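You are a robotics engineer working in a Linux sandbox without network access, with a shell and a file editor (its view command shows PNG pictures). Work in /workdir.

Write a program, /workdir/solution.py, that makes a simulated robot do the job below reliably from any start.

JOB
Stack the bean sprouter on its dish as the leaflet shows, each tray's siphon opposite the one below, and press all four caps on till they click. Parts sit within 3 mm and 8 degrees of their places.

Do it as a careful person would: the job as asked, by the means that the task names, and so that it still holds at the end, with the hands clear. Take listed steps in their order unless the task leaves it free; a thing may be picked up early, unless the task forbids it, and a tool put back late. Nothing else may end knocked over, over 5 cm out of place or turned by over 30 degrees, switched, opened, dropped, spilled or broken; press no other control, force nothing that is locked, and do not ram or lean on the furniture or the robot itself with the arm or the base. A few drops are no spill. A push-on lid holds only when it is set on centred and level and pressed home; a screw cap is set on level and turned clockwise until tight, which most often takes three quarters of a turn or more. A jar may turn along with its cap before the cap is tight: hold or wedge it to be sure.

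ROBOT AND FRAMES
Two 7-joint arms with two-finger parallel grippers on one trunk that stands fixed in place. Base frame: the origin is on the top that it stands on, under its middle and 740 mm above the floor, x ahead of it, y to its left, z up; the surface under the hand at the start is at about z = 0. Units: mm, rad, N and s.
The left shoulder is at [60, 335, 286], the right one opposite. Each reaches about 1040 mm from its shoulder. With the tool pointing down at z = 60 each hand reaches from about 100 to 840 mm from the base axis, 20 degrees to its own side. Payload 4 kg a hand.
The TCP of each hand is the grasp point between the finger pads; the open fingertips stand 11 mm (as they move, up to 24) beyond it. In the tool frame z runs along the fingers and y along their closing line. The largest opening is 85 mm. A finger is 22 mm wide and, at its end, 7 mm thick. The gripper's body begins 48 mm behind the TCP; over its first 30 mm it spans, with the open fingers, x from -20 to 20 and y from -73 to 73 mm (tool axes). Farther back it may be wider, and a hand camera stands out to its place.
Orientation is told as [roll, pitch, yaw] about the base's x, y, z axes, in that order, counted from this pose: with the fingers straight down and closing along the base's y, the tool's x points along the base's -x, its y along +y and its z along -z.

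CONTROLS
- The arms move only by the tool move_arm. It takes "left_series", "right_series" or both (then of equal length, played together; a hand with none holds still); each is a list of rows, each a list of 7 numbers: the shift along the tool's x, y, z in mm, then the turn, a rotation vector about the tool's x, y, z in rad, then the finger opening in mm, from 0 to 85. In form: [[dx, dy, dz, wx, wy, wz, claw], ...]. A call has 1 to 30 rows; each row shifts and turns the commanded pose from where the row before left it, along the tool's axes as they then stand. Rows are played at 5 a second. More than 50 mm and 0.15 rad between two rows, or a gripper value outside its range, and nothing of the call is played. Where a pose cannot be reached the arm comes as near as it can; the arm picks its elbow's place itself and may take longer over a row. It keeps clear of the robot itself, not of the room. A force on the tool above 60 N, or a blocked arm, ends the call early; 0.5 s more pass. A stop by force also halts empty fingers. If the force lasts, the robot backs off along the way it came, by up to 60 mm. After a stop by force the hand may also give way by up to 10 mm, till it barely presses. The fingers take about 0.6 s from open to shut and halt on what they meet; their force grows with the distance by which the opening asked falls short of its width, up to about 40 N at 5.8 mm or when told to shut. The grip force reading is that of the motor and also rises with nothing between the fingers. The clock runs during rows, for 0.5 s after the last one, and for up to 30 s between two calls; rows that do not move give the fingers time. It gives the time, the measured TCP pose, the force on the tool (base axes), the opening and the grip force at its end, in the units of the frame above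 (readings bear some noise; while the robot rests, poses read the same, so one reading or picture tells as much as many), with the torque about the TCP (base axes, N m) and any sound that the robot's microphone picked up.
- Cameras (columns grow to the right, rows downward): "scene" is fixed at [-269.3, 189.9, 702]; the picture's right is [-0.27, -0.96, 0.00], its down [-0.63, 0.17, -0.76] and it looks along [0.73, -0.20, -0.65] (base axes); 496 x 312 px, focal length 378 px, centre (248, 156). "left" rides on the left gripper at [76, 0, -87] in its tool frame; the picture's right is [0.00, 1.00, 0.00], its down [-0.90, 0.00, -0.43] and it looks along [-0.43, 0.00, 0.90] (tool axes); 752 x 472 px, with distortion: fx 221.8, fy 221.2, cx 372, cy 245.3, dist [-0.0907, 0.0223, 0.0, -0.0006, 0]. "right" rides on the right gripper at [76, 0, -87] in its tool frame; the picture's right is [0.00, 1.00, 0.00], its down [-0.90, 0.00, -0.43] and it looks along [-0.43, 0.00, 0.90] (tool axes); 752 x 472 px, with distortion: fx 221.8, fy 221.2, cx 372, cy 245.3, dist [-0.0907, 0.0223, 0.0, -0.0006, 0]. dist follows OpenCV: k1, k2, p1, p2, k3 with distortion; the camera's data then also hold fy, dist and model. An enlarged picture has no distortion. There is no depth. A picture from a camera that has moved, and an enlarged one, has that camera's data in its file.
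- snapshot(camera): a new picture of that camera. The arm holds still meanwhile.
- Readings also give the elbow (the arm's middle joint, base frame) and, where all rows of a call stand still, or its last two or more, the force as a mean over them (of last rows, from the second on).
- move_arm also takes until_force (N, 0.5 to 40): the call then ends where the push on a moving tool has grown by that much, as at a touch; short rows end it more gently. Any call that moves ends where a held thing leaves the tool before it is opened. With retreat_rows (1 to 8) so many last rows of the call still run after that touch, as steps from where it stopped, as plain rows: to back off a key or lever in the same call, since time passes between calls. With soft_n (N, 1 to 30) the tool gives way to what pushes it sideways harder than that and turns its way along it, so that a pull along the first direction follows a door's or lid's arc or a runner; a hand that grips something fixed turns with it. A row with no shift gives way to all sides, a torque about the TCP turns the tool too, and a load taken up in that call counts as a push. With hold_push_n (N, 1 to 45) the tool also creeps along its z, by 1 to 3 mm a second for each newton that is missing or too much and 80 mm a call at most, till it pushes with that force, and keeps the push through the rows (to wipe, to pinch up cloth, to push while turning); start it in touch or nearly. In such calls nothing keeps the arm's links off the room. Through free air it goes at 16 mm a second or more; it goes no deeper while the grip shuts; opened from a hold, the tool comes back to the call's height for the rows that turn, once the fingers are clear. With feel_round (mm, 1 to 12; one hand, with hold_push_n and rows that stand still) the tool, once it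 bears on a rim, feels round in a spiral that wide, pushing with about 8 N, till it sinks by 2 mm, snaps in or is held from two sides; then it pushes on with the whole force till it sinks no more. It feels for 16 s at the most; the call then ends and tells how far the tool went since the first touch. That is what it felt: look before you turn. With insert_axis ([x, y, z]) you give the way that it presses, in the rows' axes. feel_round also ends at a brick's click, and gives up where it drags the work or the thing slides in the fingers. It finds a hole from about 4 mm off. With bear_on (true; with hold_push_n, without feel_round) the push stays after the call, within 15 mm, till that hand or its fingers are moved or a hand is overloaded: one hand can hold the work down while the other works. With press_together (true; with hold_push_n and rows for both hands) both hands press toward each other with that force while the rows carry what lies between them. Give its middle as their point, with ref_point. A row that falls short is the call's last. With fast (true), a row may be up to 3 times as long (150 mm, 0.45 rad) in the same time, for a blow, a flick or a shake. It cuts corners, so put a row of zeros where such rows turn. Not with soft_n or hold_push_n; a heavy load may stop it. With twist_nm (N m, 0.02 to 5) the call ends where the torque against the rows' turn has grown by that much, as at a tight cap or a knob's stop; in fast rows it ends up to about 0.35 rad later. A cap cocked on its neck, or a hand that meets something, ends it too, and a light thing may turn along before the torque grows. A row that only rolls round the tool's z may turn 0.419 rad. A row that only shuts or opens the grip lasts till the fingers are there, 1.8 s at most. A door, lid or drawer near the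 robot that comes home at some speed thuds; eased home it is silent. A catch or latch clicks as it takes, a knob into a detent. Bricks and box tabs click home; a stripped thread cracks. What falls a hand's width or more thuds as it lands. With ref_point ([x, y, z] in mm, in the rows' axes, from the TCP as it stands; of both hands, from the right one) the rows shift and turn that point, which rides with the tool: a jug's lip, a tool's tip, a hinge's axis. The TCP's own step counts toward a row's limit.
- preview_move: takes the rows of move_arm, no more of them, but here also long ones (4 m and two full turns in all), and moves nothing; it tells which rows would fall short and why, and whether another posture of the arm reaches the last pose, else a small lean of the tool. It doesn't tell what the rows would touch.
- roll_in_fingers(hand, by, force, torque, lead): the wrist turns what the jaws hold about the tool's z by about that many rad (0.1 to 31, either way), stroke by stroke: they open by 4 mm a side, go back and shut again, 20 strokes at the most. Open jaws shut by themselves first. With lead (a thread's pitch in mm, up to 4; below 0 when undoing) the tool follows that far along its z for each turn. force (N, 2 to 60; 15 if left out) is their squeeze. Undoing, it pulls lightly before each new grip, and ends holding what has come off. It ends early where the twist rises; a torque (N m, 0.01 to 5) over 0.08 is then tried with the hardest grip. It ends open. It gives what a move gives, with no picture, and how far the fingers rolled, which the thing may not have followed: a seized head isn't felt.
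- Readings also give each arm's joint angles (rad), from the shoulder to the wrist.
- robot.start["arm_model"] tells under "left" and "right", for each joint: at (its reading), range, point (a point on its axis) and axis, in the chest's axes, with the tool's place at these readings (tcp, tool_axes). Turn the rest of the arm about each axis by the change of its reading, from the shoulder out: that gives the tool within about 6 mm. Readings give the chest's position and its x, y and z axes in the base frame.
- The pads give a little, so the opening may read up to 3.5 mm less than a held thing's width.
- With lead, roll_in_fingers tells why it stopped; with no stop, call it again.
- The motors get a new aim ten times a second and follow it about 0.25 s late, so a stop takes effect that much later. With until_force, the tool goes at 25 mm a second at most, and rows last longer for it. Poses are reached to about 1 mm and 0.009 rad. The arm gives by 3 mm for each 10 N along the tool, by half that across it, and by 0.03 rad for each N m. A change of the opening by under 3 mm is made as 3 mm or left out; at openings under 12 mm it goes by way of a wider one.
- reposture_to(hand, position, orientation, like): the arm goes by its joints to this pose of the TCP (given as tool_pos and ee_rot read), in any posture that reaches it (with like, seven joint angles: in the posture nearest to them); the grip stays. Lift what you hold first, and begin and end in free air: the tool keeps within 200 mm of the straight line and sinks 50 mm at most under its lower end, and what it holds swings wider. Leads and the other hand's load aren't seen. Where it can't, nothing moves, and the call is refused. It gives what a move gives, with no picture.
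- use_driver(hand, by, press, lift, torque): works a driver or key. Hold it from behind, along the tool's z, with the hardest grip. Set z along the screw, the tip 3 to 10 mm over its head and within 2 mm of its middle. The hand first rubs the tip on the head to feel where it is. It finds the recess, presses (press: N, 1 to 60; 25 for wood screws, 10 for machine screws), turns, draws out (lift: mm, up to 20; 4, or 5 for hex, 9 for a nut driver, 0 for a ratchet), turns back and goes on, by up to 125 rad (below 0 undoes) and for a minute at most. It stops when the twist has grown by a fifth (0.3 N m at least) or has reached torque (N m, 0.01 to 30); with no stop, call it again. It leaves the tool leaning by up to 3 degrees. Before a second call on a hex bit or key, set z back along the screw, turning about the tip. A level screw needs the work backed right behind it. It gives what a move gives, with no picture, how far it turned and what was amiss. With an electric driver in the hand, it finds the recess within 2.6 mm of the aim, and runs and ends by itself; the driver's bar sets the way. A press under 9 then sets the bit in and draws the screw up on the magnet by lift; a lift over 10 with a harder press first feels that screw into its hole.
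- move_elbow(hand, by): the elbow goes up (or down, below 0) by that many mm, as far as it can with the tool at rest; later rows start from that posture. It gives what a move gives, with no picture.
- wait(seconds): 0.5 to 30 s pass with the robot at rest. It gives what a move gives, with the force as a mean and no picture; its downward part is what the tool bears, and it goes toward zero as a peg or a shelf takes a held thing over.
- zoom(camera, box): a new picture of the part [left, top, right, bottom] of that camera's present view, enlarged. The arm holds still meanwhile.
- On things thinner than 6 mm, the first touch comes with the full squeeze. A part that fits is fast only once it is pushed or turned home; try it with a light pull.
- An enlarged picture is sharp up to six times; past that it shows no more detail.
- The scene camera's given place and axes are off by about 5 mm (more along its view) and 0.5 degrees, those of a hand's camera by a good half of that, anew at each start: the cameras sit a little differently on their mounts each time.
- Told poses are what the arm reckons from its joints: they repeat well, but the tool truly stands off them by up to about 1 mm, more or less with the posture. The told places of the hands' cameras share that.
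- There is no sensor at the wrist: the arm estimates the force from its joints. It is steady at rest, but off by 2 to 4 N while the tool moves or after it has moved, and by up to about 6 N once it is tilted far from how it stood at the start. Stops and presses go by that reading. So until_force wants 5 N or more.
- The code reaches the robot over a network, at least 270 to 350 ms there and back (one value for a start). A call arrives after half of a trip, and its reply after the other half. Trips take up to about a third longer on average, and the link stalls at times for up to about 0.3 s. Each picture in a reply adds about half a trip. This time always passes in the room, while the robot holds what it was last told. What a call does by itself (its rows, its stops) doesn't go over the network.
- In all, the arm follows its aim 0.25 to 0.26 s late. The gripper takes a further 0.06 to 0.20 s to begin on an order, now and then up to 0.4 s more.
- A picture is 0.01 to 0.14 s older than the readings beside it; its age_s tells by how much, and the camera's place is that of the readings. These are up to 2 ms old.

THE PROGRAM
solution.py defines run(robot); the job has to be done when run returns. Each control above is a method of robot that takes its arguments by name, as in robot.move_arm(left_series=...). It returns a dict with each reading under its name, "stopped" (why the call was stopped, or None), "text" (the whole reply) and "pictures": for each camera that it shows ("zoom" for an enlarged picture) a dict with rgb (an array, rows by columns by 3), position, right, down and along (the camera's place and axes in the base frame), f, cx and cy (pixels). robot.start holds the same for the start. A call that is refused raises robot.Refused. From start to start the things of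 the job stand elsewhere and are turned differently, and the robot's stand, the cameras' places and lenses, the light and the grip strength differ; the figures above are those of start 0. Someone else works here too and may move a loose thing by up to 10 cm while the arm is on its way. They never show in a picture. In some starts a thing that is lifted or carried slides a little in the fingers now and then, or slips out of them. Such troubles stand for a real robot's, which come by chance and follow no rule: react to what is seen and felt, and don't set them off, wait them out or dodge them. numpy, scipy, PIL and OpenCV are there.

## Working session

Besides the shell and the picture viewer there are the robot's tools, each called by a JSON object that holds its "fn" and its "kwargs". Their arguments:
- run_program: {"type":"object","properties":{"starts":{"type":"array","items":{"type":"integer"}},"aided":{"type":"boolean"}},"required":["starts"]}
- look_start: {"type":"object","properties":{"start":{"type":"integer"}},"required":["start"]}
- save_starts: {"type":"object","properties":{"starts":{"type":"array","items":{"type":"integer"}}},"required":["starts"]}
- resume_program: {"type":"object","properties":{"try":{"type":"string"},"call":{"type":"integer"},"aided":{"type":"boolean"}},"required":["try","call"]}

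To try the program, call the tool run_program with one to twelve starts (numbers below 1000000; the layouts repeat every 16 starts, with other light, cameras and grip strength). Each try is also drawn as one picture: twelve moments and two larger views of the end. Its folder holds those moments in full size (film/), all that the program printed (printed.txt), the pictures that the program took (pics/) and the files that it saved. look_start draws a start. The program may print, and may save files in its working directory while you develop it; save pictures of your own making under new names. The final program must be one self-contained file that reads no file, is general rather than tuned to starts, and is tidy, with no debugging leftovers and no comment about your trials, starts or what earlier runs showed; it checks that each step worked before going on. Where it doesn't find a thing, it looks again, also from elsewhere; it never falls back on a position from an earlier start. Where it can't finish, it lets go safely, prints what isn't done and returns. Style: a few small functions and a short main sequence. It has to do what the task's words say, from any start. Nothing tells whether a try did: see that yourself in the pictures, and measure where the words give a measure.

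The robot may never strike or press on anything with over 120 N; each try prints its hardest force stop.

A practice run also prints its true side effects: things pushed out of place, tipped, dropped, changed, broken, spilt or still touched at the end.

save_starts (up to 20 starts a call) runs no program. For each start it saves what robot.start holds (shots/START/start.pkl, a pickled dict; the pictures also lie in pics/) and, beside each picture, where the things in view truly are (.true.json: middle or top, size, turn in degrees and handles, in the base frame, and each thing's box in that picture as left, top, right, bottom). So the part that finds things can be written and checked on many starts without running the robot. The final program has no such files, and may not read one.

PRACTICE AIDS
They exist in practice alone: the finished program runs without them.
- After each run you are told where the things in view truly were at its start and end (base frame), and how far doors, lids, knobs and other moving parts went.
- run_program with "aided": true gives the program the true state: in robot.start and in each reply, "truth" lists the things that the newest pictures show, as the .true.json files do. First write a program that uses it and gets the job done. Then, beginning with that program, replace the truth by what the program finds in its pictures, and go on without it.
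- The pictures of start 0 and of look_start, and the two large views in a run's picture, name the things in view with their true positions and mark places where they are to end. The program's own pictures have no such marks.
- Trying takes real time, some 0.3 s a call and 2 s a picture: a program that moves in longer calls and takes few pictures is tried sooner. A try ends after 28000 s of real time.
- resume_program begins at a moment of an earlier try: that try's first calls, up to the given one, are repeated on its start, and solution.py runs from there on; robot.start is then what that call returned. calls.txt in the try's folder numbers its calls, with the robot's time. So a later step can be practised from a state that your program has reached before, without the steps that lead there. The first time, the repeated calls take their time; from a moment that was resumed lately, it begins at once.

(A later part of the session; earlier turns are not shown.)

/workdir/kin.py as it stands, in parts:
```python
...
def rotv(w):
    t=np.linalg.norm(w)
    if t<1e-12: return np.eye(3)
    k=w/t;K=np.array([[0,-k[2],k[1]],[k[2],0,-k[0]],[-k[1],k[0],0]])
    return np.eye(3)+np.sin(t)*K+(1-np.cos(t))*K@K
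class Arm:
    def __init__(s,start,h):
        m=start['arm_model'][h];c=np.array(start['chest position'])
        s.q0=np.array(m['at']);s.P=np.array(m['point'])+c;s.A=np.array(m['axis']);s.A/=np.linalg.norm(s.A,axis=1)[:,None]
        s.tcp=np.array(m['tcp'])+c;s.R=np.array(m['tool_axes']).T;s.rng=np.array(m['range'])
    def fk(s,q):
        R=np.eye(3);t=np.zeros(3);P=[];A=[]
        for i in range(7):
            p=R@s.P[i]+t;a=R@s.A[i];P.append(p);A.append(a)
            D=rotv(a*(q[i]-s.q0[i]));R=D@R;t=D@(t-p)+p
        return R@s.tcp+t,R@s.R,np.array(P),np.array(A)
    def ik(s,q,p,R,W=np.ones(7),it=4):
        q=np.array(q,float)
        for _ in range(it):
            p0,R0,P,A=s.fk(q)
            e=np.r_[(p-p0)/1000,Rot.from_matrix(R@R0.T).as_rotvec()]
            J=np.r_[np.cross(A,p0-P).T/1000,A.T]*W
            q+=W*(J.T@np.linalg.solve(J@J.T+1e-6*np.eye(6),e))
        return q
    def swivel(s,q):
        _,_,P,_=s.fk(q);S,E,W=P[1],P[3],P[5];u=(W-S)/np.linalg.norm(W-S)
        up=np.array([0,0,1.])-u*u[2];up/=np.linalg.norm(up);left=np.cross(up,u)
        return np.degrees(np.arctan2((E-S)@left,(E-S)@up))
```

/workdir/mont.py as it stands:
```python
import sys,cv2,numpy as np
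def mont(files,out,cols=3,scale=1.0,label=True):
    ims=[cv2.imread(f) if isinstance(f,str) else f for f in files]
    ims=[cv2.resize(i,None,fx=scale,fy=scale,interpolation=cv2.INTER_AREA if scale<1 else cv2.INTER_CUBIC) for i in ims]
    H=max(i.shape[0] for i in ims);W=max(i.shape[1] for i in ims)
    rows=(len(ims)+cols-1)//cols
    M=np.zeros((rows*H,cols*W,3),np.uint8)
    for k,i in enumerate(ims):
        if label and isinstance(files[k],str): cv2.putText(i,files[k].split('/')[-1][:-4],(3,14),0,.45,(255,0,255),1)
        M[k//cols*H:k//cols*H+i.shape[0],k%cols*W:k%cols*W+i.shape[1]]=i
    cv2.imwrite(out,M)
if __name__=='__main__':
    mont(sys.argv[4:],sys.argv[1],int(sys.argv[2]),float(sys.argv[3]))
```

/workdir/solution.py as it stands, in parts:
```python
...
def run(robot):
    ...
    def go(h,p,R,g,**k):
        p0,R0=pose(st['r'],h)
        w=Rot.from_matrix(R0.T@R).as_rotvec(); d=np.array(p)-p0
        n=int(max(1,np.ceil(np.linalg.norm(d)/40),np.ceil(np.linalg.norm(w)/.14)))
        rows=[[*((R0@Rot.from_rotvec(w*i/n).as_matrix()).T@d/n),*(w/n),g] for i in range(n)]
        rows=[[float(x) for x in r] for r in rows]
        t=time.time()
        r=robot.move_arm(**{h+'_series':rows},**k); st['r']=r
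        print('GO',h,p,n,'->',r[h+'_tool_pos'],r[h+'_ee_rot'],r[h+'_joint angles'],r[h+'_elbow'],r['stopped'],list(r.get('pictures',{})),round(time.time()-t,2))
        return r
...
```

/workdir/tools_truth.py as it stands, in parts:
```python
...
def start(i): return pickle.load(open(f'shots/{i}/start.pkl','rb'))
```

View /workdir/pics/m.png

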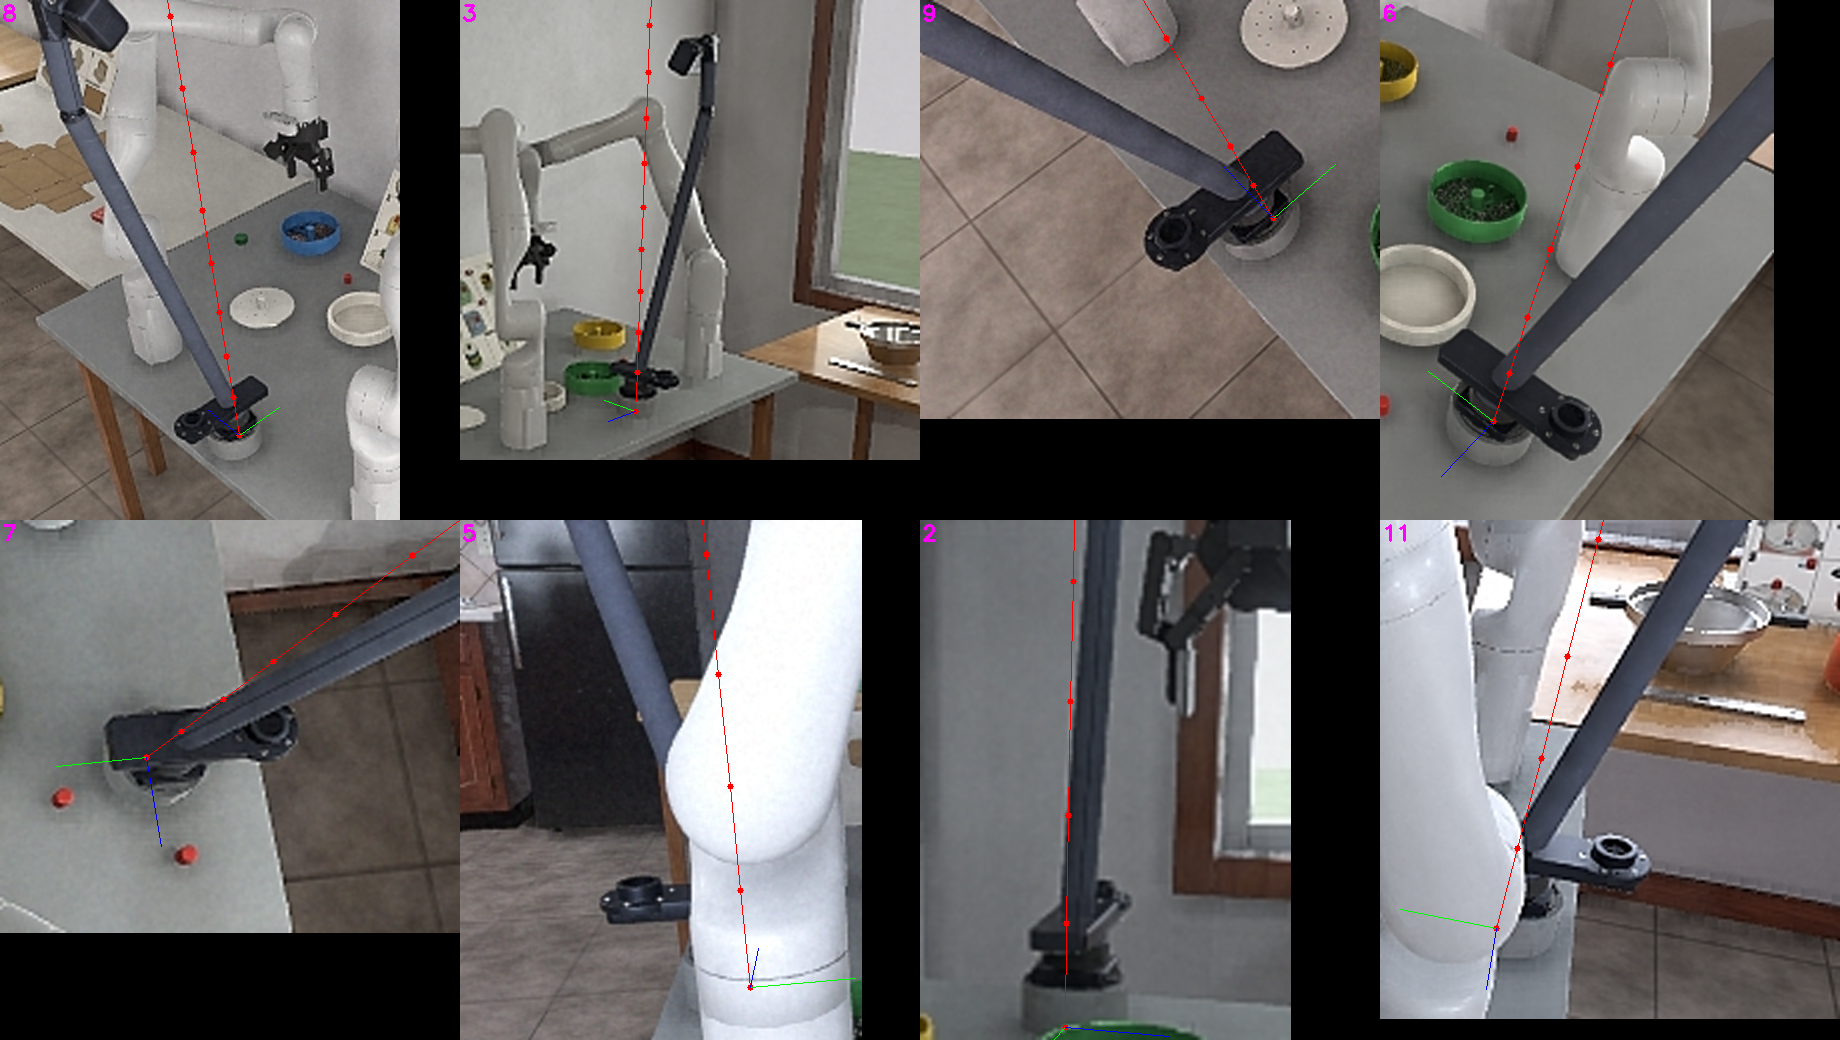

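```bash
cd /workdir; cat > devbase.py <<'E'
import numpy as np, time, pickle
from scipy.spatial.transform import Rotation as Rot
DOWN=np.diag([-1.,1,-1])
def pose(r,h): return np.array(r[h+'_tool_pos']),Rot.from_euler('xyz',r[h+'_ee_rot']).as_matrix()@DOWN
def yawR(y,tilt=0): return Rot.from_euler('z',y).as_matrix()@DOWN@Rot.from_euler('y',tilt).as_matrix()
class Dev:
    def __init__(s,robot):
        s.robot=robot;s.r=robot.start;s.log=[];s.cmd={h:pose(s.r,h) for h in('left','right')}
    def go(s,h,p,R=None,g=85,step=40,turn=None,meas=False,quiet=False,**k):
        p0,R0=pose(s.r,h) if meas else s.cmd[h]
        R=R0 if R is None else R
        w=Rot.from_matrix(R0.T@R).as_rotvec() if turn is None else np.array([0,0,-turn]); d=np.array(p)-p0
        n=int(max(1,np.ceil(np.linalg.norm(d)/step),np.ceil(np.linalg.norm(w)/.145)))
        rows=[[float(x) for x in [*((R0@Rot.from_rotvec(w*i/n).as_matrix()).T@d/n),*(w/n),g]] for i in range(n)]
        q0=s.r[h+'_joint angles'];t0=s.r['t']
        for i in range(0,n,30):
            s.r=r=s.robot.move_arm(**{h+'_series':rows[i:i+30]},**k)
        s.cmd[h]=pose(r,h) if r['stopped'] else (np.array(p,float),R)
        s.log.append(dict(h=h,p0=p0,R0=R0,p=np.array(p),w=w,n=n,q0=q0,q=r[h+'_joint angles'],dt=r['t']-t0,stopped=r['stopped'],text=r['text']))
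        if not quiet: print('GO',h,np.round(p,1),g,n,'->',r[h+'_tool_pos'],r[h+'_ee_rot'],'F',r[h+'_contact_force'],'M',r[h+'_moment'],'gap',r[h+'_finger_gap'],r[h+'_finger_force'],'t',r['t'],r['stopped'],s.extra(r))
        return r
    def extra(s,r): return [l for l in r['text'].split('\n') if not l.startswith(('left_','right_','t:','chest')) and 'joints allow' not in l]
    def sync(s,r,h):
        s.r=r;s.cmd[h]=pose(r,h);return r
    def save(s): pickle.dump(s.log,open('log.pkl','wb'))
E
cat devbase.py > solution.py; cat >> solution.py <<'E'
def run(robot):
    D=Dev(robot);rng=np.random.default_rng(1)
    D.go('right',[330,-400,400],yawR(0.5))
    D.go('left',[400,200,330],yawR(2.0))
    y=2.0
    for i in range(60):
        while True:
            p=np.array([rng.uniform(150,480),rng.uniform(-80,560),rng.uniform(150,350)])
            if np.hypot(p[0]-60,p[1]-335)>270:
                p0=D.cmd['left'][0]
                if min(np.hypot(*((p0+t*(p-p0))[:2]-[60,335])) for t in np.linspace(0,1,20))>260: break
        az=np.arctan2(p[1]-335,p[0]-60)
        y1=az+np.pi+rng.uniform(-2.2,2.2)*(i%3>0)
        if i%5==4: p=D.cmd['left'][0]; y1=np.arctan2(p[1]-335,p[0]-60)+np.pi+rng.uniform(-2.4,2.4)
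        r=D.go('left',p,yawR(y1),turn=y1-y,quiet=True); y=y1
        if r['stopped']: print(r['stopped']);break
        if i%6==5:
            q=r['left_joint angles'];r=robot.move_elbow(hand='left',by=200);D.r=r;print('elbow',q,r['left_joint angles'],r['left_tool_pos'],np.round(p,1),D.extra(r),r['stopped'])
    D.save()
E
```

```text
(no output)
```

{"fn": "run_program", "kwargs": {"starts": [8], "aided": true}}

```text
start 8: the program ran to its end; ended at 221 s after 72 calls; force stops 0; side effects: none; picture: runs/006_start8/film.png
truly, at the start (base frame, mm): drip dish middle [416.0, 67.0, 18.0], turned -171.0 degrees; sprouting tray middle [357.0, -208.0, 23.0], turned -70.0 degrees; sprouting tray middle [566.0, -293.0, 23.0], turned -88.0 degrees; sprouting tray middle [566.0, 404.0, 23.0], turned 78.0 degrees; sprouter lid middle [298.0, 274.0, 19.0], turned -83.0 degrees; siphon cap middle [458.0, -335.0, 11.0], turned -14.0 degrees; siphon cap middle [356.0, -435.0, 11.0], turned 112.0 degrees; siphon cap middle [505.0, 208.0, 11.0], turned 170.0 degrees; vent cap middle [442.0, 528.0, 9.0], turned -36.0 degrees; leaflet middle [674.0, 28.0, 133.0], turned -90.0 degrees
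truly, at the end (base frame, mm): drip dish middle [416.0, 67.0, 18.0], turned -171.0 degrees; sprouting tray middle [357.0, -208.0, 23.0], turned -70.0 degrees; sprouting tray middle [566.0, -293.0, 23.0], turned -88.0 degrees; sprouting tray middle [566.0, 404.0, 23.0], turned 78.0 degrees; sprouter lid middle [298.0, 274.0, 19.0], turned -83.0 degrees; siphon cap middle [458.0, -335.0, 11.0], turned -14.0 degrees; siphon cap middle [356.0, -435.0, 11.0], turned 112.0 degrees; siphon cap middle [505.0, 208.0, 11.0], turned 170.0 degrees; vent cap middle [442.0, 528.0, 9.0], turned -36.0 degrees; leaflet middle [674.0, 28.0, 133.0], turned -90.0 degrees
  400] 85 9 -> [330.6, -399.4, 399.8] [-0.002, -0.003, 0.497] F [-0.4, -0.4, 0.6] M [0.08, 0.07, -0.1] gap 85.2 0.0 t 4.2 None []
GO left [400 200 330] 85 14 -> [399.5, 200.1, 330.0] [0.002, 0.0, 2.007] F [-1.4, 0.2, -0.1] M [0.06, -0.03, -0.11] gap 85.2 0.1 t 7.9 None []
elbow [-0.096, 0.328, -1.072, 1.609, 0.291, 1.382, -0.337] [0.017, 0.271, -0.881, 1.613, 0.213, 1.361, -0.253] [346.9, 86.6, 318.5] [345.7  86.5 318. ] ['left hand out of reach, approached as far as the arm can: row 1'] None
elbow [-0.761, 0.143, -0.276, 1.679, 0.042, 1.328, -1.728] [-0.757, 0.141, -0.276, 1.681, 0.042, 1.326, -1.733] [371.4, 507.2, 316.4] [372.2 508.2 315.4] ['left hand out of reach, approached as far as the arm can: row 1'] None
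elbow [-2.086, 0.278, -1.306, 2.154, 0.335, 0.941, 0.691] [-2.03, 0.227, -1.206, 2.154, 0.269, 0.923, 0.771] [213.4, 557.1, 199.1] [214.8 557.5 198.6] ['left hand out of reach, approached as far as the arm can: row 1'] None
elbow [-0.232, 0.326, -0.892, 1.47, 0.253, 1.464, -0.799] [-0.126, 0.291, -0.723, 1.473, 0.192, 1.45, -0.735] [428.6, 169.9, 344.1] [427.6 169.6 344.9] ['left hand out of reach, approached as far as the arm can: row 1'] None
elbow [-0.586, 0.255, -0.541, 1.728, 0.14, 1.203, -0.328] [-0.586, 0.255, -0.541, 1.73, 0.14, 1.201, -0.328] [433.8, 388.1, 270.0] [434.2 388.7 270.4] ['left hand out of reach, approached as far as the arm can: row 1'] None
elbow [0.307, 0.333, -0.508, 1.869, 0.19, 0.99, 0.74] [0.305, 0.332, -0.51, 1.873, 0.19, 0.986, 0.744] [347.9, 86.0, 202.5] [347.8  86.6 202.9] ['left hand out of reach, approached as far as the arm can: row 1'] None
elbow [0.548, 0.517, -0.443, 1.696, 0.257, 0.991, -0.079] [0.707, 0.483, -0.202, 1.703, 0.113, 0.97, 0.049] [355.2, -6.1, 171.4] [355.4  -5.3 172.6] ['left hand out of reach, approached as far as the arm can: row 1'] None
elbow [0.436, 0.192, -0.813, 1.587, 0.141, 1.424, 2.04] [0.436, 0.19, -0.813, 1.587, 0.141, 1.424, 2.04] [220.5, 7.0, 345.1] [219.8   8.2 346.7] ['left hand out of reach, approached as far as the arm can: row 1'] None
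elbow [0.588, 0.229, 0.344, 2.173, -0.112, 0.754, -1.325] [0.588, 0.229, 0.344, 2.173, -0.112, 0.756, -1.325] [355.5, 237.2, 156.3] [355.6 239.  157.4] ['left hand out of reach, approached as far as the arm can: row 1'] None
elbow [0.353, 0.394, -0.468, 1.909, 0.223, 0.887, 0.742] [0.62, 0.356, -0.11, 1.918, 0.049, 0.869, 0.916] [352.5, 79.7, 168.2] [352.6  80.1 170.1] ['left hand out of reach, approached as far as the arm can: row 1'] None
```

```bash
cd /workdir; ls runs/006_start8; python3 -c "
from kin import *;from tools_truth import *
np.set_printoptions(precision=2,suppress=True,linewidth=200)
s=start(8);L=pickle.load(open('runs/006_start8/log.pkl','rb'))
for k,e in enumerate(L):
    a=Arm(s,e['h']);qq=np.array(e['q0']);Q=[]
    for t in np.linspace(0,1,e['n']*3+1): qq=a.ik(qq,e['p0']+t*(e['p']-e['p0']),e['R0']@rotv(e['w']*t),it=2);Q.append(qq)
    Q=np.array(Q);d=a.swivel(e['q'])-a.swivel(qq)
    if abs(d)>2.5 or k<3 or np.abs(qq-e['q']).max()>.1: print(k,'sw0 %.0f sim %.0f real %.0f'%(a.swivel(e['q0']),a.swivel(qq),a.swivel(e['q'])),'q0',np.array(e['q0']),'sim',qq,'real',np.array(e['q']),'minq2 %.2f maxstep %.2f'%(Q[:,1].min(),np.abs(np.diff(Q,axis=0)).max()*3),'t/row %.2f'%((e['dt']-.85)/e['n']))
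print([round(Arm(s,'left').swivel(e['q'])) for e in L[1:]])
err=np.array([np.array(eval(e['text'].split(e['h']+'_tool_pos: ')[1].split('\n')[0]))-e['p'] for e in L]);print(err.std(0),np.abs(err).max(0))
"
```

```text
calls.txt
film
film.png
log.pkl
pics
printed.txt
solution.py
0 sw0 -11 sim 1 real -61 q0 [ 0.25  0.38 -0.41  1.39  0.15  1.41  2.48] sim [-0.36 -0.08 -0.09  1.64 -0.01  1.58  3.91] real [-1.44  0.62 -2.07  1.62  0.56  1.81  3.06] minq2 -0.08 maxstep 0.18 t/row 0.37
1 sw0 44 sim 16 real 15 q0 [-0.66  0.55 -1.54  1.65  0.55  1.48  2.22] sim [-0.42  0.25 -0.99  1.62  0.21  1.39  0.55] real [-0.4   0.24 -0.95  1.62  0.2   1.39  0.56] minq2 0.25 maxstep 0.13 t/row 0.20
2 sw0 15 sim 6 real 6 q0 [-0.4   0.24 -0.95  1.62  0.2   1.39  0.56] sim [-0.97  0.24 -0.38  2.07  0.12  0.85 -0.11] real [-0.98  0.24 -0.39  2.07  0.12  0.85 -0.12] minq2 0.09 maxstep 0.07 t/row 0.26
9 sw0 7 sim 14 real 9 q0 [-0.51  0.18 -0.51  1.69  0.09  1.3  -0.08] sim [ 0.39  0.54 -0.43  1.68  0.26  0.98 -1.79] real [ 0.49  0.52 -0.27  1.68  0.16  0.97 -1.7 ] minq2 0.17 maxstep 0.21 t/row 0.23
10 sw0 9 sim 10 real 28 q0 [ 0.49  0.52 -0.27  1.68  0.16  0.97 -1.7 ] sim [-0.74  0.33 -0.47  1.71  0.16  1.14  0.85] real [-1.09  0.47 -1.03  1.71  0.43  1.21  0.57] minq2 0.28 maxstep 0.23 t/row 0.27
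19 sw0 7 sim 3 real 19 q0 [-0.87  0.18 -0.59  2.01  0.11  0.99 -0.31] sim [-1.38  0.09 -0.43  2.17  0.05  0.89  1.03] real [-2.09  0.28 -1.31  2.15  0.34  0.94  0.69] minq2 0.09 maxstep 0.27 t/row 0.39
20 sw0 15 sim 10 real 6 q0 [-2.03  0.23 -1.21  2.15  0.27  0.92  0.77] sim [-1.52  0.15 -1.21  1.84  0.14  1.25 -0.14] real [-1.35  0.1  -1.    1.85  0.09  1.24 -0.09] minq2 0.11 maxstep 0.23 t/row 0.25
23 sw0 15 sim 8 real 15 q0 [-0.68  0.34 -0.66  1.52  0.22  1.35 -1.34] sim [-1.22  0.16 -0.76  1.8   0.11  1.23 -0.11] real [-1.48  0.23 -1.1   1.8   0.21  1.24 -0.23] minq2 0.16 maxstep 0.22 t/row 0.19
37 sw0 -2 sim 15 real 11 q0 [-0.37 -0.02 -0.77  1.76 -0.01  1.4   2.34] sim [ 0.18  0.36 -0.68  1.87  0.27  1.    0.67] real [ 0.31  0.33 -0.51  1.87  0.19  0.99  0.74] minq2 -0.03 maxstep 0.23 t/row 0.22
[15, 6, 9, 18, 18, 19, 22, 7, 9, 28, 9, 25, 3, 22, 51, 40, 11, 7, 19, 6, 9, 15, 15, 48, 20, 8, 0, 5, 23, 14, 10, 11, 32, 40, -3, -2, 11, 11, 4, -2, 15, -5, 14, -2, 8, 15, 1, 5, 11, 9, 2, 0, 0, 4, -5, 0, 2, -1, 6, 6, 12]
[0.84 0.69 0.8 ] [2.38 1.81 1.9 ]
```

```bash
cd /workdir; cat >> kin.py <<'E'
def planar(a,h,p,R):
    S=a.P[1];W=p-309.5*R[:,2];d=W-np.array([60,np.sign(S[1])*330,286]);az=np.arctan2(d[1],d[0]);r=np.hypot(*d[:2]);L=min(np.linalg.norm(d),733)
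    sg=-1 if h=='left' else 1
    q4=np.arccos((L*L-420.8**2-314.3**2)/(2*420.8*314.3));q2=np.arctan2(r,d[2])-np.arctan2(314.3*np.sin(q4),420.8+314.3*np.cos(q4))
    Rl=Rot.from_euler('z',-az).as_matrix()@R
    q6=np.arctan2(Rl[0,2],Rl[2,2])%(2*np.pi)-q2-q4
    q=np.array([sg*az,q2,0,q4,0,q6,0]);_,R0,_,A=a.fk(q)
    q[6]=np.arctan2(np.cross(R0[:,0],R[:,0])@A[6],R0[:,0]@R[:,0])
    return a.ik(q,p,R,W=np.array([1,1,0,1,1,1,1.]),it=8)
E
cat devbase.py kin.py > dev.py; cat >> dev.py <<'E'
def project(p,P):
    d=P-p['position']; x=d@p['right'];y=d@p['down'];z=d@p['along']
    a,b=x/z,y/z
    if 'dist' in p:
        k1,k2,p1,p2,k3=p['dist'];r=a*a+b*b;s=1+k1*r+k2*r*r
        a,b=a*s+2*p1*a*b+p2*(r+2*a*a),b*s+p1*(r+2*b*b)+2*p2*a*b
    return np.stack([p['cx']+p['f']*a,p['cy']+p.get('fy',p['f'])*b],-1)
class Dev2(Dev):
    def __init__(s,robot,start=None):
        Dev.__init__(s,robot);st=start or robot.start
        s.arm={h:Arm(st,h) for h in('left','right')};s.p0=st['pictures'];s.mount={};s.shots=[]
        for h in s.arm:
            p,R=pose(st,h);c=st['pictures'][h];s.mount[h]={k:R.T@(c[k]-(p if k=='position' else 0)) for k in('position','right','down','along')}
    def jump(s,h,p,R):
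        p=np.array(p,float);q=planar(s.arm[h],h,p,R);t=s.r['t'];q0=np.array(s.r[h+'_joint angles'])
        r=s.robot.reposture_to(hand=h,position=p.tolist(),orientation=Rot.from_matrix(R@DOWN).as_euler('xyz').tolist(),like=q.tolist())
        s.r=r;s.cmd[h]=(p,R);print('JUMP',h,p,np.round(q,2),'->',r[h+'_tool_pos'],r[h+'_ee_rot'],r[h+'_joint angles'],'dt %.1f maxdq %.2f'%(r['t']-t,np.abs(q-q0).max()),r['stopped'],s.extra(r))
    def cam(s,h):
        if h=='scene': return s.p0[h]
        p,R=pose(s.r,h);return {**s.p0[h],**{k:R@v+(p if k=='position' else 0) for k,v in s.mount[h].items()}}
    def zoom(s,h,c,rad,tag=''):
        a=np.linspace(0,6.28,24);P=np.array(c)+np.c_[rad*np.cos(a),rad*np.sin(a),np.sin(5*a)*rad*.2]
        cam=s.cam(h);uv=project(cam,P);H,W=cam['rgb'].shape[:2]
        box=[int(max(0,uv[:,0].min())),int(max(0,uv[:,1].min())),int(min(W,uv[:,0].max())),int(min(H,uv[:,1].max()))]
        r=s.robot.zoom(camera=h,box=box);z=r['pictures']['zoom']
        s.shots.append(dict(tag=tag,h=h,c=np.array(c),pic=z,tool=pose(s.r,h) if h!='scene' else None,box=box));return z
    def save(s): pickle.dump(s.shots,open('shots.pkl','wb'))
E
cat dev.py > solution.py; cat >> solution.py <<'E'
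def run(robot):
    D=Dev2(robot);h='left'
    D.jump('right',[380,-290,400],yawR(3.14))
    dish=np.array([497,65,0.]);tray=np.array([194,88,0.]);Z=lambda z:np.array([0,0,z])
    az=-0.55+np.pi
    for y,z in((-2.2,230),(-2.2,120),(-.7,120),(.7,120),(2.2,120),(2.2,230)):
        D.jump(h,dish+Z(z),yawR(az+y));D.zoom(h,dish+Z(36),95,'dish')
    for off in ([0,110,200],[-110,0,200]):
        D.jump(h,dish+off,yawR(az));D.zoom(h,dish+Z(36),95,'dish')
    for y in(-2,0,2):
        D.jump(h,tray+Z(130),yawR(2.07+y));D.zoom(h,tray+Z(45),85,'tray')
    D.jump(h,tray+Z(130),yawR(2.07))
    for z in (100,80,70,60,55,50,47): D.go(h,tray+Z(z),g=50,step=10)
    D.zoom(h,tray+Z(45),85,'tray')
    D.go(h,tray+Z(47),g=0);robot.snapshot(camera=h);D.zoom(h,tray+Z(45),85,'grip')
    D.go(h,tray+Z(110),g=0,step=15);D.zoom(h,tray+Z(108),85,'held');D.zoom('scene',tray+Z(100),100,'heldscene')
    D.jump(h,dish+[-60,120,200],yawR(az));robot.snapshot(camera=h);D.zoom('scene',dish+[-60,120,200],100,'heldscene')
    D.jump(h,dish+Z(110),yawR(az));D.zoom(h,dish+Z(108),85,'held')
    for z in (100,95,90): D.go(h,dish+Z(z),g=0,step=3)
    D.go(h,dish+Z(60),g=0,step=2,until_force=8)
    D.zoom('scene',dish+Z(50),100,'seated');D.zoom(h,dish+Z(75),85,'held')
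    p=D.cmd[h][0];D.go(h,p,g=50);D.go(h,p+Z(70),g=50,step=20)
    for y in(-2,2,0):
        D.jump(h,dish+Z(150),yawR(az+y));D.zoom(h,dish+Z(75),85,'tray2')
    D.save()
E
```

```text
(no output)
```

{"fn": "run_program", "kwargs": {"starts": [2], "aided": true}}

```text
start 2: the program ran to its end; ended at 131 s after 57 calls; force stops 0; side effects: none; picture: runs/007_start2/film.png
truly, at the start (base frame, mm): drip dish middle [497.0, 65.0, 18.0], turned 72.0 degrees; sprouting tray middle [194.0, 88.0, 23.0], turned 89.0 degrees; sprouting tray middle [200.0, -150.0, 23.0], turned 4.0 degrees; sprouting tray middle [729.0, -128.0, 23.0], turned 170.0 degrees; sprouter lid middle [728.0, 186.0, 19.0], turned 148.0 degrees; siphon cap middle [404.0, -160.0, 11.0], turned 4.0 degrees; siphon cap middle [446.0, -148.0, 11.0], turned 80.0 degrees; siphon cap middle [771.0, 45.0, 11.0], turned -65.0 degrees; vent cap middle [854.0, -80.0, 9.0], turned 122.0 degrees; leaflet middle [478.0, -335.0, 133.0], turned -180.0 degrees
truly, at the end (base frame, mm): drip dish middle [497.0, 65.0, 18.0], turned 72.0 degrees; sprouting tray middle [497.0, 64.0, 52.0], turned 116.0 degrees; sprouting tray middle [200.0, -150.0, 23.0], turned 4.0 degrees; sprouting tray middle [729.0, -128.0, 23.0], turned 170.0 degrees; sprouter lid middle [728.0, 186.0, 19.0], turned 148.0 degrees; siphon cap middle [404.0, -160.0, 11.0], turned 4.0 degrees; siphon cap middle [446.0, -148.0, 11.0], turned 80.0 degrees; siphon cap middle [771.0, 45.0, 11.0], turned -65.0 degrees; vent cap middle [854.0, -80.0, 9.0], turned 122.0 degrees; leaflet middle [478.0, -335.0, 133.0], turned -180.0 degrees
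[0.002, -0.001, 2.07] F [0.7, 0.5, 0.0] M [-0.15, 0.14, 0.23] gap 50.4 0.2 t 81.5 None []
GO left [194.  88.  47.] 0 1 -> [194.0, 88.2, 47.4] [0.002, -0.001, 2.07] F [0.2, 0.7, -0.3] M [-0.24, 0.08, 0.19] gap 19.6 44.6 t 83.4 None []
GO left [194.  88. 110.] 0 5 -> [194.2, 88.2, 110.5] [0.002, -0.001, 2.07] F [0.4, 1.3, -2.0] M [-0.38, 0.06, -0.04] gap 19.6 44.5 t 86.1 None []
JUMP left [437. 185. 200.] [0.36 0.34 0.   1.81 0.   0.99 0.19] -> [436.6, 185.4, 200.3] [-0.005, -0.004, 2.59] [0.358, 0.342, -0.012, 1.808, 0.01, 0.993, 0.178] dt 3.6 maxdq 0.66 None []
JUMP left [497.  65. 110.] [0.54 0.68 0.   1.56 0.   0.91 0.01] -> [496.9, 65.2, 109.4] [0.002, 0.002, 2.59] [0.527, 0.677, -0.024, 1.56, 0.016, 0.902, -0.003] dt 2.9 maxdq 0.34 None []
GO left [497.  65. 100.] 0 4 -> [496.7, 65.3, 99.7] [0.002, 0.0, 2.59] F [2.0, 1.8, -1.5] M [-0.07, 0.27, 0.12] gap 19.6 44.6 t 94.7 None []
GO left [497.  65.  95.] 0 2 -> [497.2, 65.2, 94.8] [0.002, 0.0, 2.59] F [0.6, 0.4, -2.0] M [0.14, 0.1, 0.15] gap 19.6 44.7 t 95.9 None []
GO left [497.  65.  90.] 0 2 -> [497.2, 65.2, 90.1] [0.002, 0.0, 2.59] F [0.2, 0.2, -1.0] M [0.12, 0.13, 0.16] gap 19.6 45.0 t 97.1 None []
GO left [497.  65.  60.] 0 15 -> [496.2, 65.7, 80.7] [0.002, -0.004, 2.59] F [0.5, 1.6, -0.5] M [-0.2, 0.16, 0.19] gap 19.6 45.4 t 99.4 stopped in row 8 (left hand): the force on the tool changed by as much as was asked; the commanded pose now lies on the row's line, as far along as the tool got ["stopped in row 8 (left hand): the force on the tool changed by as much as was asked; the commanded pose now lies on the row's line, as far along as the tool got"]
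GO left [496.2  65.7  80.7] 50 1 -> [497.0, 64.8, 81.2] [0.002, 0.0, 2.59] F [0.3, 1.2, -0.2] M [-0.26, 0.03, 0.12] gap 49.7 0.0 t 101.8 None []
GO left [496.2  65.7 150.7] 50 4 -> [496.4, 65.0, 151.7] [0.002, 0.002, 2.59] F [0.9, 0.8, -0.5] M [-0.07, 0.27, 0.24] gap 49.7 0.1 t 103.4 None []
JUMP left [497.  65. 150.] [0.54 0.62 0.   1.51 0.   1.01 2.01] -> [496.8, 64.4, 150.1] [-0.004, -0.001, 0.588] [0.517, 0.623, -0.044, 1.515, 0.03, 1.002, 1.986] dt 6.7 maxdq 2.01 None []
JUMP left [497.  65. 150.] [ 0.54  0.62  0.    1.51  0.    1.01 -1.99] -> [497.3, 64.6, 150.3] [0.002, 0.0, -1.691] [0.541, 0.621, -0.003, 1.513, 0.003, 1.004, -1.995] dt 12.9 maxdq 3.98 None []
JUMP left [497.  65. 150.] [0.54 0.62 0.   1.51 0.   1.01 0.01] -> [496.9, 64.9, 150.5] [-0.002, 0.002, 2.592] [0.527, 0.623, -0.028, 1.513, 0.023, 1.005, -0.01] dt 7.2 maxdq 2.00 None []
```

```bash
cd /workdir; d=$(ls -d runs/* | tail -1); cut -c1-230 $d/printed.txt | head -24; python3 mont.py pics/m.png 4 0.65 $(ls $d/pics/*.png | tail -n +14)
```

```text
JUMP right [ 380. -290.  400.] [ 0.12  0.02  0.    1.54  0.    1.58 -0.12] -> [379.8, -289.8, 399.9] [0.002, 0.0, 3.138] [-0.11, 0.026, -0.237, 1.538, 0.007, 1.58, -0.133] dt 8.6 maxdq 2.68 None []
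JUMP left [497.  65. 230.] [0.54 0.54 0.   1.38 0.   1.22 2.21] -> [496.5, 64.8, 229.9] [0.0, 0.002, 0.393] [0.534, 0.539, -0.016, 1.382, 0.007, 1.222, 2.199] dt 3.9 maxdq 1.19 None []
JUMP left [497.  65. 120.] [0.54 0.66 0.   1.55 0.   0.93 2.21] -> [497.1, 65.4, 119.9] [0.0, 0.002, 0.393] [0.538, 0.665, -0.007, 1.546, 0.003, 0.932, 2.204] dt 2.3 maxdq 0.29 None []
JUMP left [497.  65. 120.] [0.54 0.66 0.   1.55 0.   0.93 0.71] -> [497.0, 65.2, 119.8] [0.002, 0.002, 1.89] [0.536, 0.663, -0.009, 1.548, 0.003, 0.93, 0.707] dt 5.8 maxdq 1.50 None []
JUMP left [497.  65. 120.] [ 0.54  0.66  0.    1.55  0.    0.93 -0.69] -> [496.7, 65.0, 119.6] [0.0, -0.003, -2.988] [0.557, 0.665, 0.024, 1.546, -0.021, 0.934, -0.679] dt 5.5 maxdq 1.40 None []
JUMP left [497.  65. 120.] [ 0.54  0.66  0.    1.55  0.    0.93 -2.19] -> [496.6, 65.3, 119.7] [0.0, -0.004, -1.494] [0.571, 0.661, 0.049, 1.553, -0.04, 0.927, -2.155] dt 5.7 maxdq 1.51 None []
JUMP left [497.  65. 230.] [ 0.54  0.54  0.    1.38  0.    1.22 -2.19] -> [496.7, 65.0, 230.1] [0.002, -0.004, -1.494] [0.557, 0.534, 0.026, 1.388, -0.017, 1.216, -2.176] dt 2.3 maxdq 0.29 None []
JUMP left [497. 175. 200.] [0.34 0.47 0.   1.61 0.   1.06 0.21] -> [496.6, 175.3, 200.5] [-0.002, 0.002, 2.592] [0.323, 0.464, -0.023, 1.613, 0.014, 1.063, 0.201] dt 8.3 maxdq 2.39 None []
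JUMP left [387.  65. 200.] [ 0.68  0.38  0.    1.76  0.    1.01 -0.13] -> [386.4, 64.8, 199.8] [-0.002, 0.002, 2.592] [0.667, 0.377, -0.017, 1.758, 0.01, 1.007, -0.14] dt 2.5 maxdq 0.35 None []
JUMP left [194.  88. 130.] [ 1.06  0.23  0.    2.3  -0.    0.62  2.01] -> [193.7, 88.2, 129.7] [0.0, -0.002, 0.072] [0.998, 0.229, -0.075, 2.299, 0.031, 0.614, 1.976] dt 7.5 maxdq 2.15 None []
JUMP left [194.  88. 130.] [1.06 0.23 0.   2.3  0.   0.62 0.01] -> [194.2, 87.8, 129.7] [0.0, -0.002, 2.07] [1.061, 0.229, 0.002, 2.295, 0.0, 0.618, 0.012] dt 7.2 maxdq 1.96 None []
JUMP left [194.  88. 130.] [ 1.06  0.23  0.    2.3   0.    0.62 -1.99] -> [194.4, 88.3, 129.8] [0.0, -0.004, -2.215] [1.089, 0.227, 0.04, 2.3, -0.021, 0.616, -1.958] dt 7.2 maxdq 2.00 None []
JUMP left [194.  88. 130.] [1.06 0.23 0.   2.3  0.   0.62 0.01] -> [194.1, 88.1, 130.1] [0.002, -0.001, 2.07] [1.033, 0.229, -0.03, 2.293, 0.01, 0.621, 0.002] dt 7.2 maxdq 1.97 None []
GO left [194.  88. 100.] 50 3 -> [194.1, 88.2, 99.8] [0.002, -0.003, 2.07] F [2.0, 0.5, -0.3] M [-0.09, 0.4, 0.1] gap 50.4 0.0 t 75.4 None []
GO left [194.  88.  80.] 50 2 -> [194.1, 87.9, 79.8] [0.002, -0.003, 2.07] F [1.2, 1.3, -0.9] M [-0.27, 0.34, 0.09] gap 50.4 0.0 t 76.6 None []
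GO left [194.  88.  70.] 50 1 -> [194.1, 87.8, 70.3] [0.002, -0.003, 2.07] F [1.6, 1.7, 0.9] M [-0.4, 0.21, 0.18] gap 50.4 0.1 t 77.6 None []
GO left [194.  88.  60.] 50 1 -> [194.0, 88.0, 60.1] [0.002, -0.003, 2.07] F [0.7, 0.8, -0.3] M [-0.18, 0.16, 0.2] gap 50.4 0.1 t 78.6 None []
GO left [194.  88.  55.] 50 1 -> [194.1, 87.7, 54.4] [0.002, -0.003, 2.07] F [1.1, 0.8, 1.0] M [-0.14, 0.19, 0.21] gap 50.4 0.1 t 79.6 None []
GO left [194.  88.  50.] 50 1 -> [194.2, 88.0, 49.4] [0.002, -0.003, 2.07] F [1.7, 1.4, -0.6] M [-0.28, 0.29, 0.28] gap 50.4 0.0 t 80.5 None []
GO left [194.  88.  47.] 50 1 -> [194.1, 88.2, 47.5] [0.002, -0.001, 2.07] F [0.7, 0.5, 0.0] M [-0.15, 0.14, 0.23] gap 50.4 0.2 t 81.5 None []
GO left [194.  88.  47.] 0 1 -> [194.0, 88.2, 47.4] [0.002, -0.001, 2.07] F [0.2, 0.7, -0.3] M [-0.24, 0.08, 0.19] gap 19.6 44.6 t 83.4 None []
GO left [194.  88. 110.] 0 5 -> [194.2, 88.2, 110.5] [0.002, -0.001, 2.07] F [0.4, 1.3, -2.0] M [-0.38, 0.06, -0.04] gap 19.6 44.5 t 86.1 None []
JUMP left [437. 185. 200.] [0.36 0.34 0.   1.81 0.   0.99 0.19] -> [436.6, 185.4, 200.3] [-0.005, -0.004, 2.59] [0.358, 0.342, -0.012, 1.808, 0.01, 0.993, 0.178] dt 3.6 maxdq 0.66 None []
JUMP left [497.  65. 110.] [0.54 0.68 0.   1.56 0.   0.91 0.01] -> [496.9, 65.2, 109.4] [0.002, 0.002, 2.59] [0.527, 0.677, -0.024, 1.56, 0.016, 0.902, -0.003] dt 2.9 maxdq 0.34 None []
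```

View /workdir/pics/m.png

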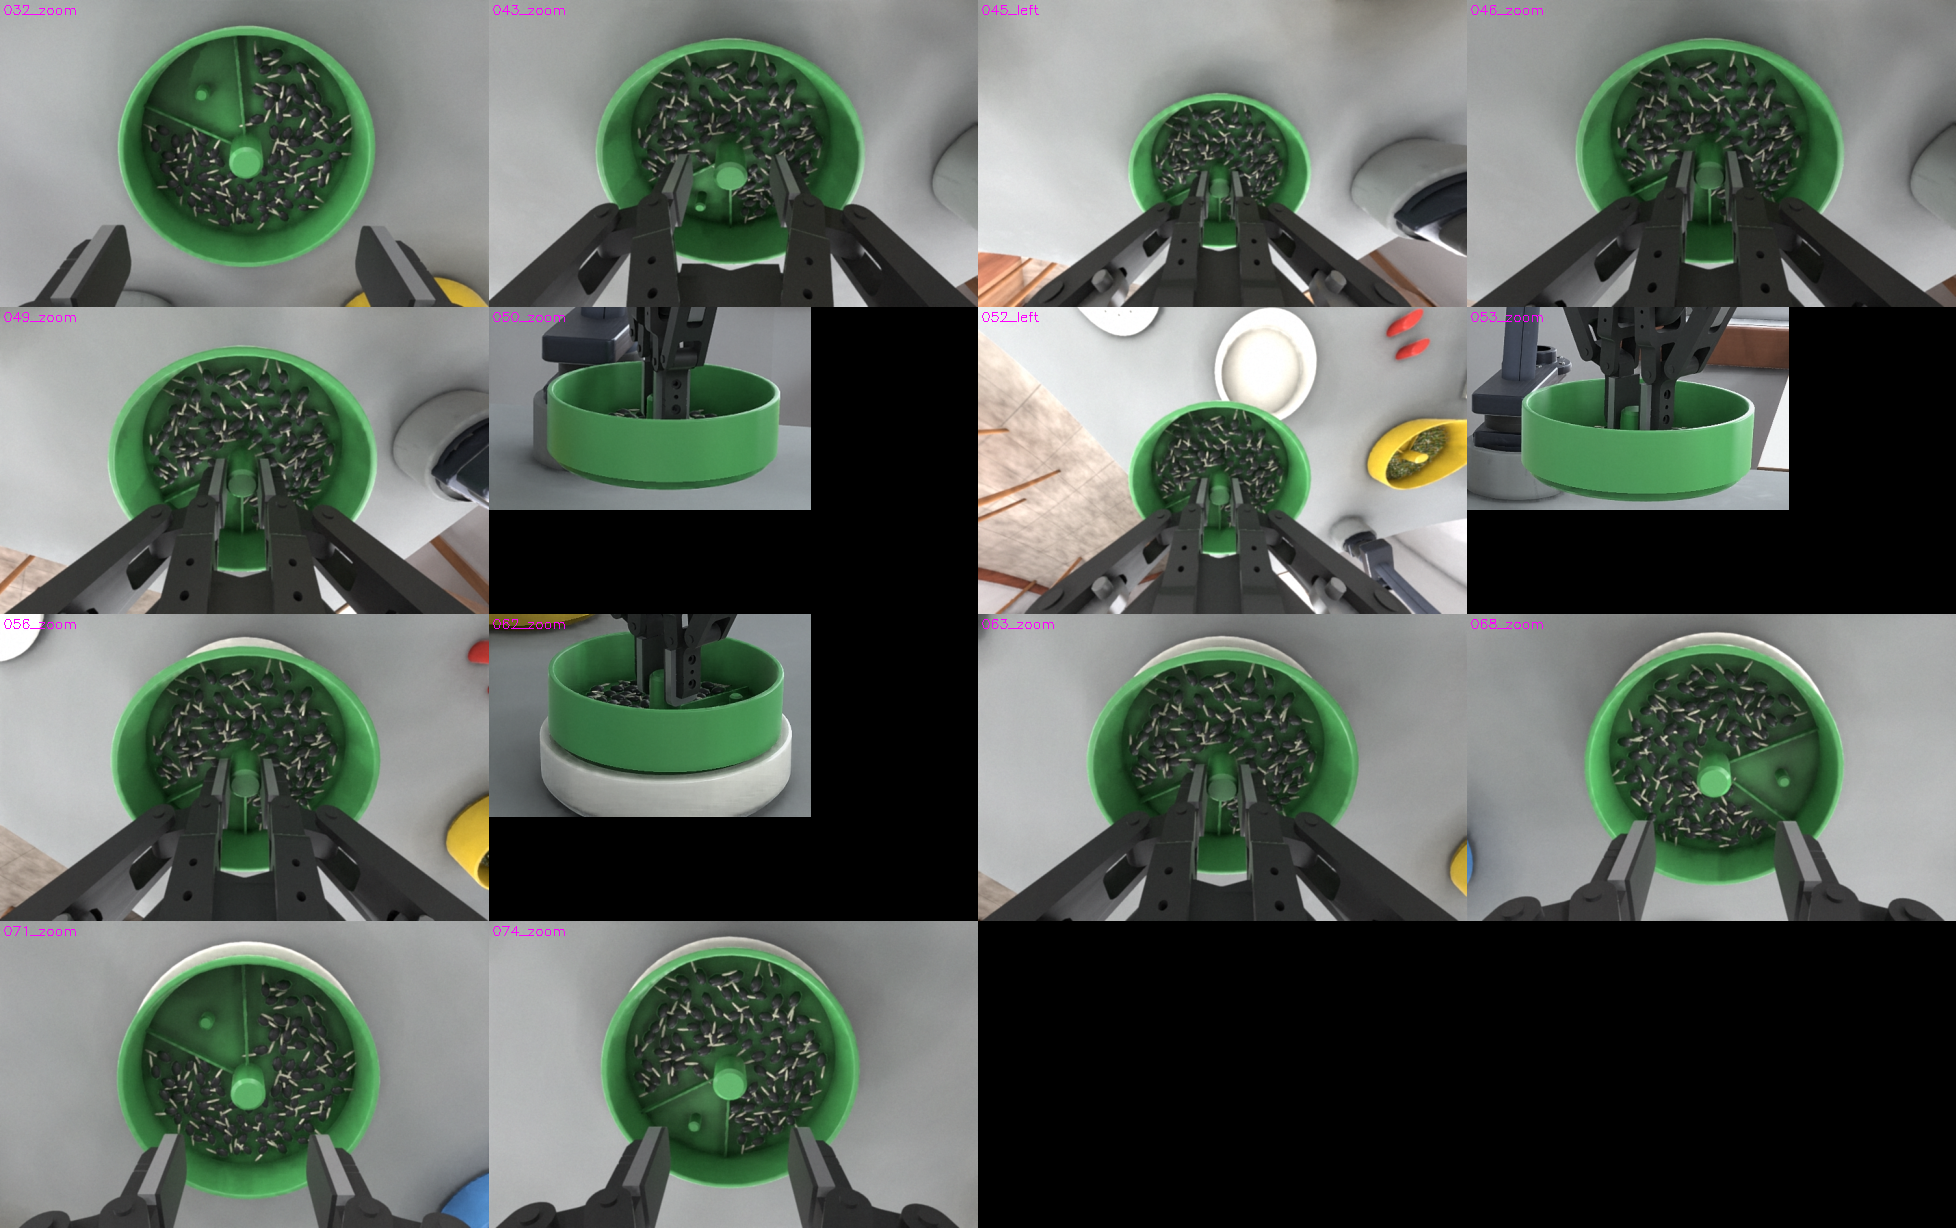

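```bash
cd /workdir; cat > vis.py <<'E'
import numpy as np,cv2,pickle
from scipy.optimize import least_squares
from scipy.ndimage import gaussian_filter1d
from dev import project,rotv,Rot
UP=np.array([0,0,1.])
def sample(img,uv):
    uv=uv.astype(np.float32);sh=uv.shape[:-1];uv=uv.reshape(sh[0],-1,2)
    return cv2.remap(img,uv[...,0],uv[...,1],cv2.INTER_LINEAR,borderValue=(np.nan,)*3).reshape(*sh,*img.shape[2:])
def ring(c,r,a): return c+np.stack([r*np.cos(a),r*np.sin(a),0*r*a],-1)
def trace(pic,f,c,r,reach,n=120):
    a=np.linspace(0,2*np.pi,n,endpoint=False)[:,None];rs=r+np.linspace(-reach,reach,81)[None]
    uv=project(pic,ring(c,rs,a));v=sample(f,uv)
    g=-gaussian_filter1d(v,0.35/(reach/40),axis=1,order=1);ok=np.isfinite(g).all(1);g=np.nan_to_num(g)
    k=g[:,1:-1].argmax(1)+1;i=np.arange(n);d=(g[i,k-1]-g[i,k+1])/(2*(g[i,k-1]-2*g[i,k]+g[i,k+1])-1e-9)
    s=g[i,k];ok&=s>.3*np.median(s)
    return project(pic,ring(c,rs[0,k]+np.clip(d,-1,1)*reach/40,a[:,0]))[ok]
def rays(pic,uv): return ((uv-[pic['cx'],pic['cy']])/[pic['f'],pic.get('fy',pic['f'])])@np.array([pic['right'],pic['down']])+pic['along']
def hit(o,d,z): return o+d*((z-o[2])/d[:,2])[:,None]
def fix(s,x):
    p,R=s['tool'];D=R@rotv(x[3:6]/100)@R.T;c=s['pic']
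    return {**c,'position':c['position']+R@x[:3],**{k:D@c[k] for k in('right','down','along')}}
def feat(s):
    im=s['pic']['rgb'].astype(np.float32)
    return im.mean(2) if s['tag']=='dish' else im[...,1]-(im[...,0]+im[...,2])/2
E
cat > t1.py <<'E'
from vis import *
np.set_printoptions(precision=2,suppress=True,linewidth=200)
S=pickle.load(open('runs/007_start2/shots.pkl','rb'))
G={'dish':78.5,'tray':72.7,'tray2':72.7}
S=[s for s in S if s['tag'] in G];del S[11]
def solve(S,free_r=True):
    tags=sorted({s['tag'] for s in S});x=np.r_[np.zeros(6),np.concatenate([[*[s for s in S if s['tag']==t][0]['c'],G[t]] for t in tags])];x0=x.copy()
    for reach in(5,2.5,2):
        o=lambda s,x:x[6+4*tags.index(s['tag']):][:4]
        E=[trace(fix(s,x),feat(s),o(s,x)[:3],o(s,x)[3],reach) for s in S]
        def res(x,split=False):
            r=[]
            for s,e in zip(S,E):
                c=fix(s,x);P=hit(c['position'],rays(c,e),o(s,x)[2]);r.append(np.linalg.norm(P-o(s,x)[:3],axis=1)-o(s,x)[3])
            return r if split else np.r_[np.concatenate(r),(x[8]-x0[8])*10,x[:6]*.02]
        x=least_squares(res,x,loss='soft_l1',f_scale=.2).x
    print(x[:6],x[6:].reshape(-1,4).tolist() and x[6:].reshape(-1,4));return x,res(x,True),E
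x,r,E=solve(S);print([(len(a),round(np.median(np.abs(a)),2)) for a in r])
for s,e in zip(S,E):
    c=fix(s,x);P=hit(c['position'],rays(c,e),x[8+4*['dish','tray','tray2'].index(s['tag'])])
    f=least_squares(lambda y:np.linalg.norm(P[:,:2]-y[:2],axis=1)-y[2],[*s['c'][:2],75],loss='soft_l1',f_scale=.1);print(s['tag'],f.x,np.median(np.abs(f.fun)).round(3))
solve(S[:8]);solve(S[1:5]);solve(S[:6]);solve(S[8:11])
pickle.dump(x,open('x007.pkl','wb'))
E
python3 t1.py
```

```text
[-1.23  0.49 -4.17  0.38  0.29 -0.2 ] [[497.31  65.09  36.    79.09]
 [194.76  87.09  45.4   73.12]
 [497.73  64.21  74.58  73.02]]
[(120, np.float64(0.1)), (120, np.float64(0.11)), (120, np.float64(0.11)), (120, np.float64(0.13)), (120, np.float64(0.06)), (120, np.float64(0.12)), (120, np.float64(0.1)), (120, np.float64(0.1)), (120, np.float64(0.13)), (120, np.float64(0.07)), (120, np.float64(0.16)), (102, np.float64(0.09)), (102, np.float64(0.07)), (104, np.float64(0.08))]
dish [497.29  65.29  78.99] 0.048
dish [497.35  64.96  79.13] 0.07
dish [497.39  65.17  79.12] 0.083
dish [497.19  64.93  79.11] 0.074
dish [497.24  65.04  79.07] 0.051
dish [497.21  65.23  79.02] 0.041
dish [497.49  65.25  79.17] 0.077
dish [497.29  64.95  79.13] 0.034
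tray [194.64  87.14  73.04] 0.059
tray [194.77  87.19  73.14] 0.042
tray [194.87  86.91  73.17] 0.063
tray2 [497.78  64.14  72.95] 0.056
tray2 [497.76  64.27  72.97] 0.049
tray2 [497.63  64.24  73.14] 0.046
[-1.12  0.61 -4.19  0.41  0.25 -0.2 ] [[497.31  65.09  36.    79.12]]
[ -7.09 -12.33   3.85   0.36   0.86 -18.33] [[497.17  65.09  36.    75.21]]
[-1.97  7.23 -3.42  0.45  0.35  8.55] [[497.33  65.02  36.    78.77]]
[-31.63 -40.7   28.28   0.5    0.75 -74.21] [[194.94  87.79  45.    59.55]]
```

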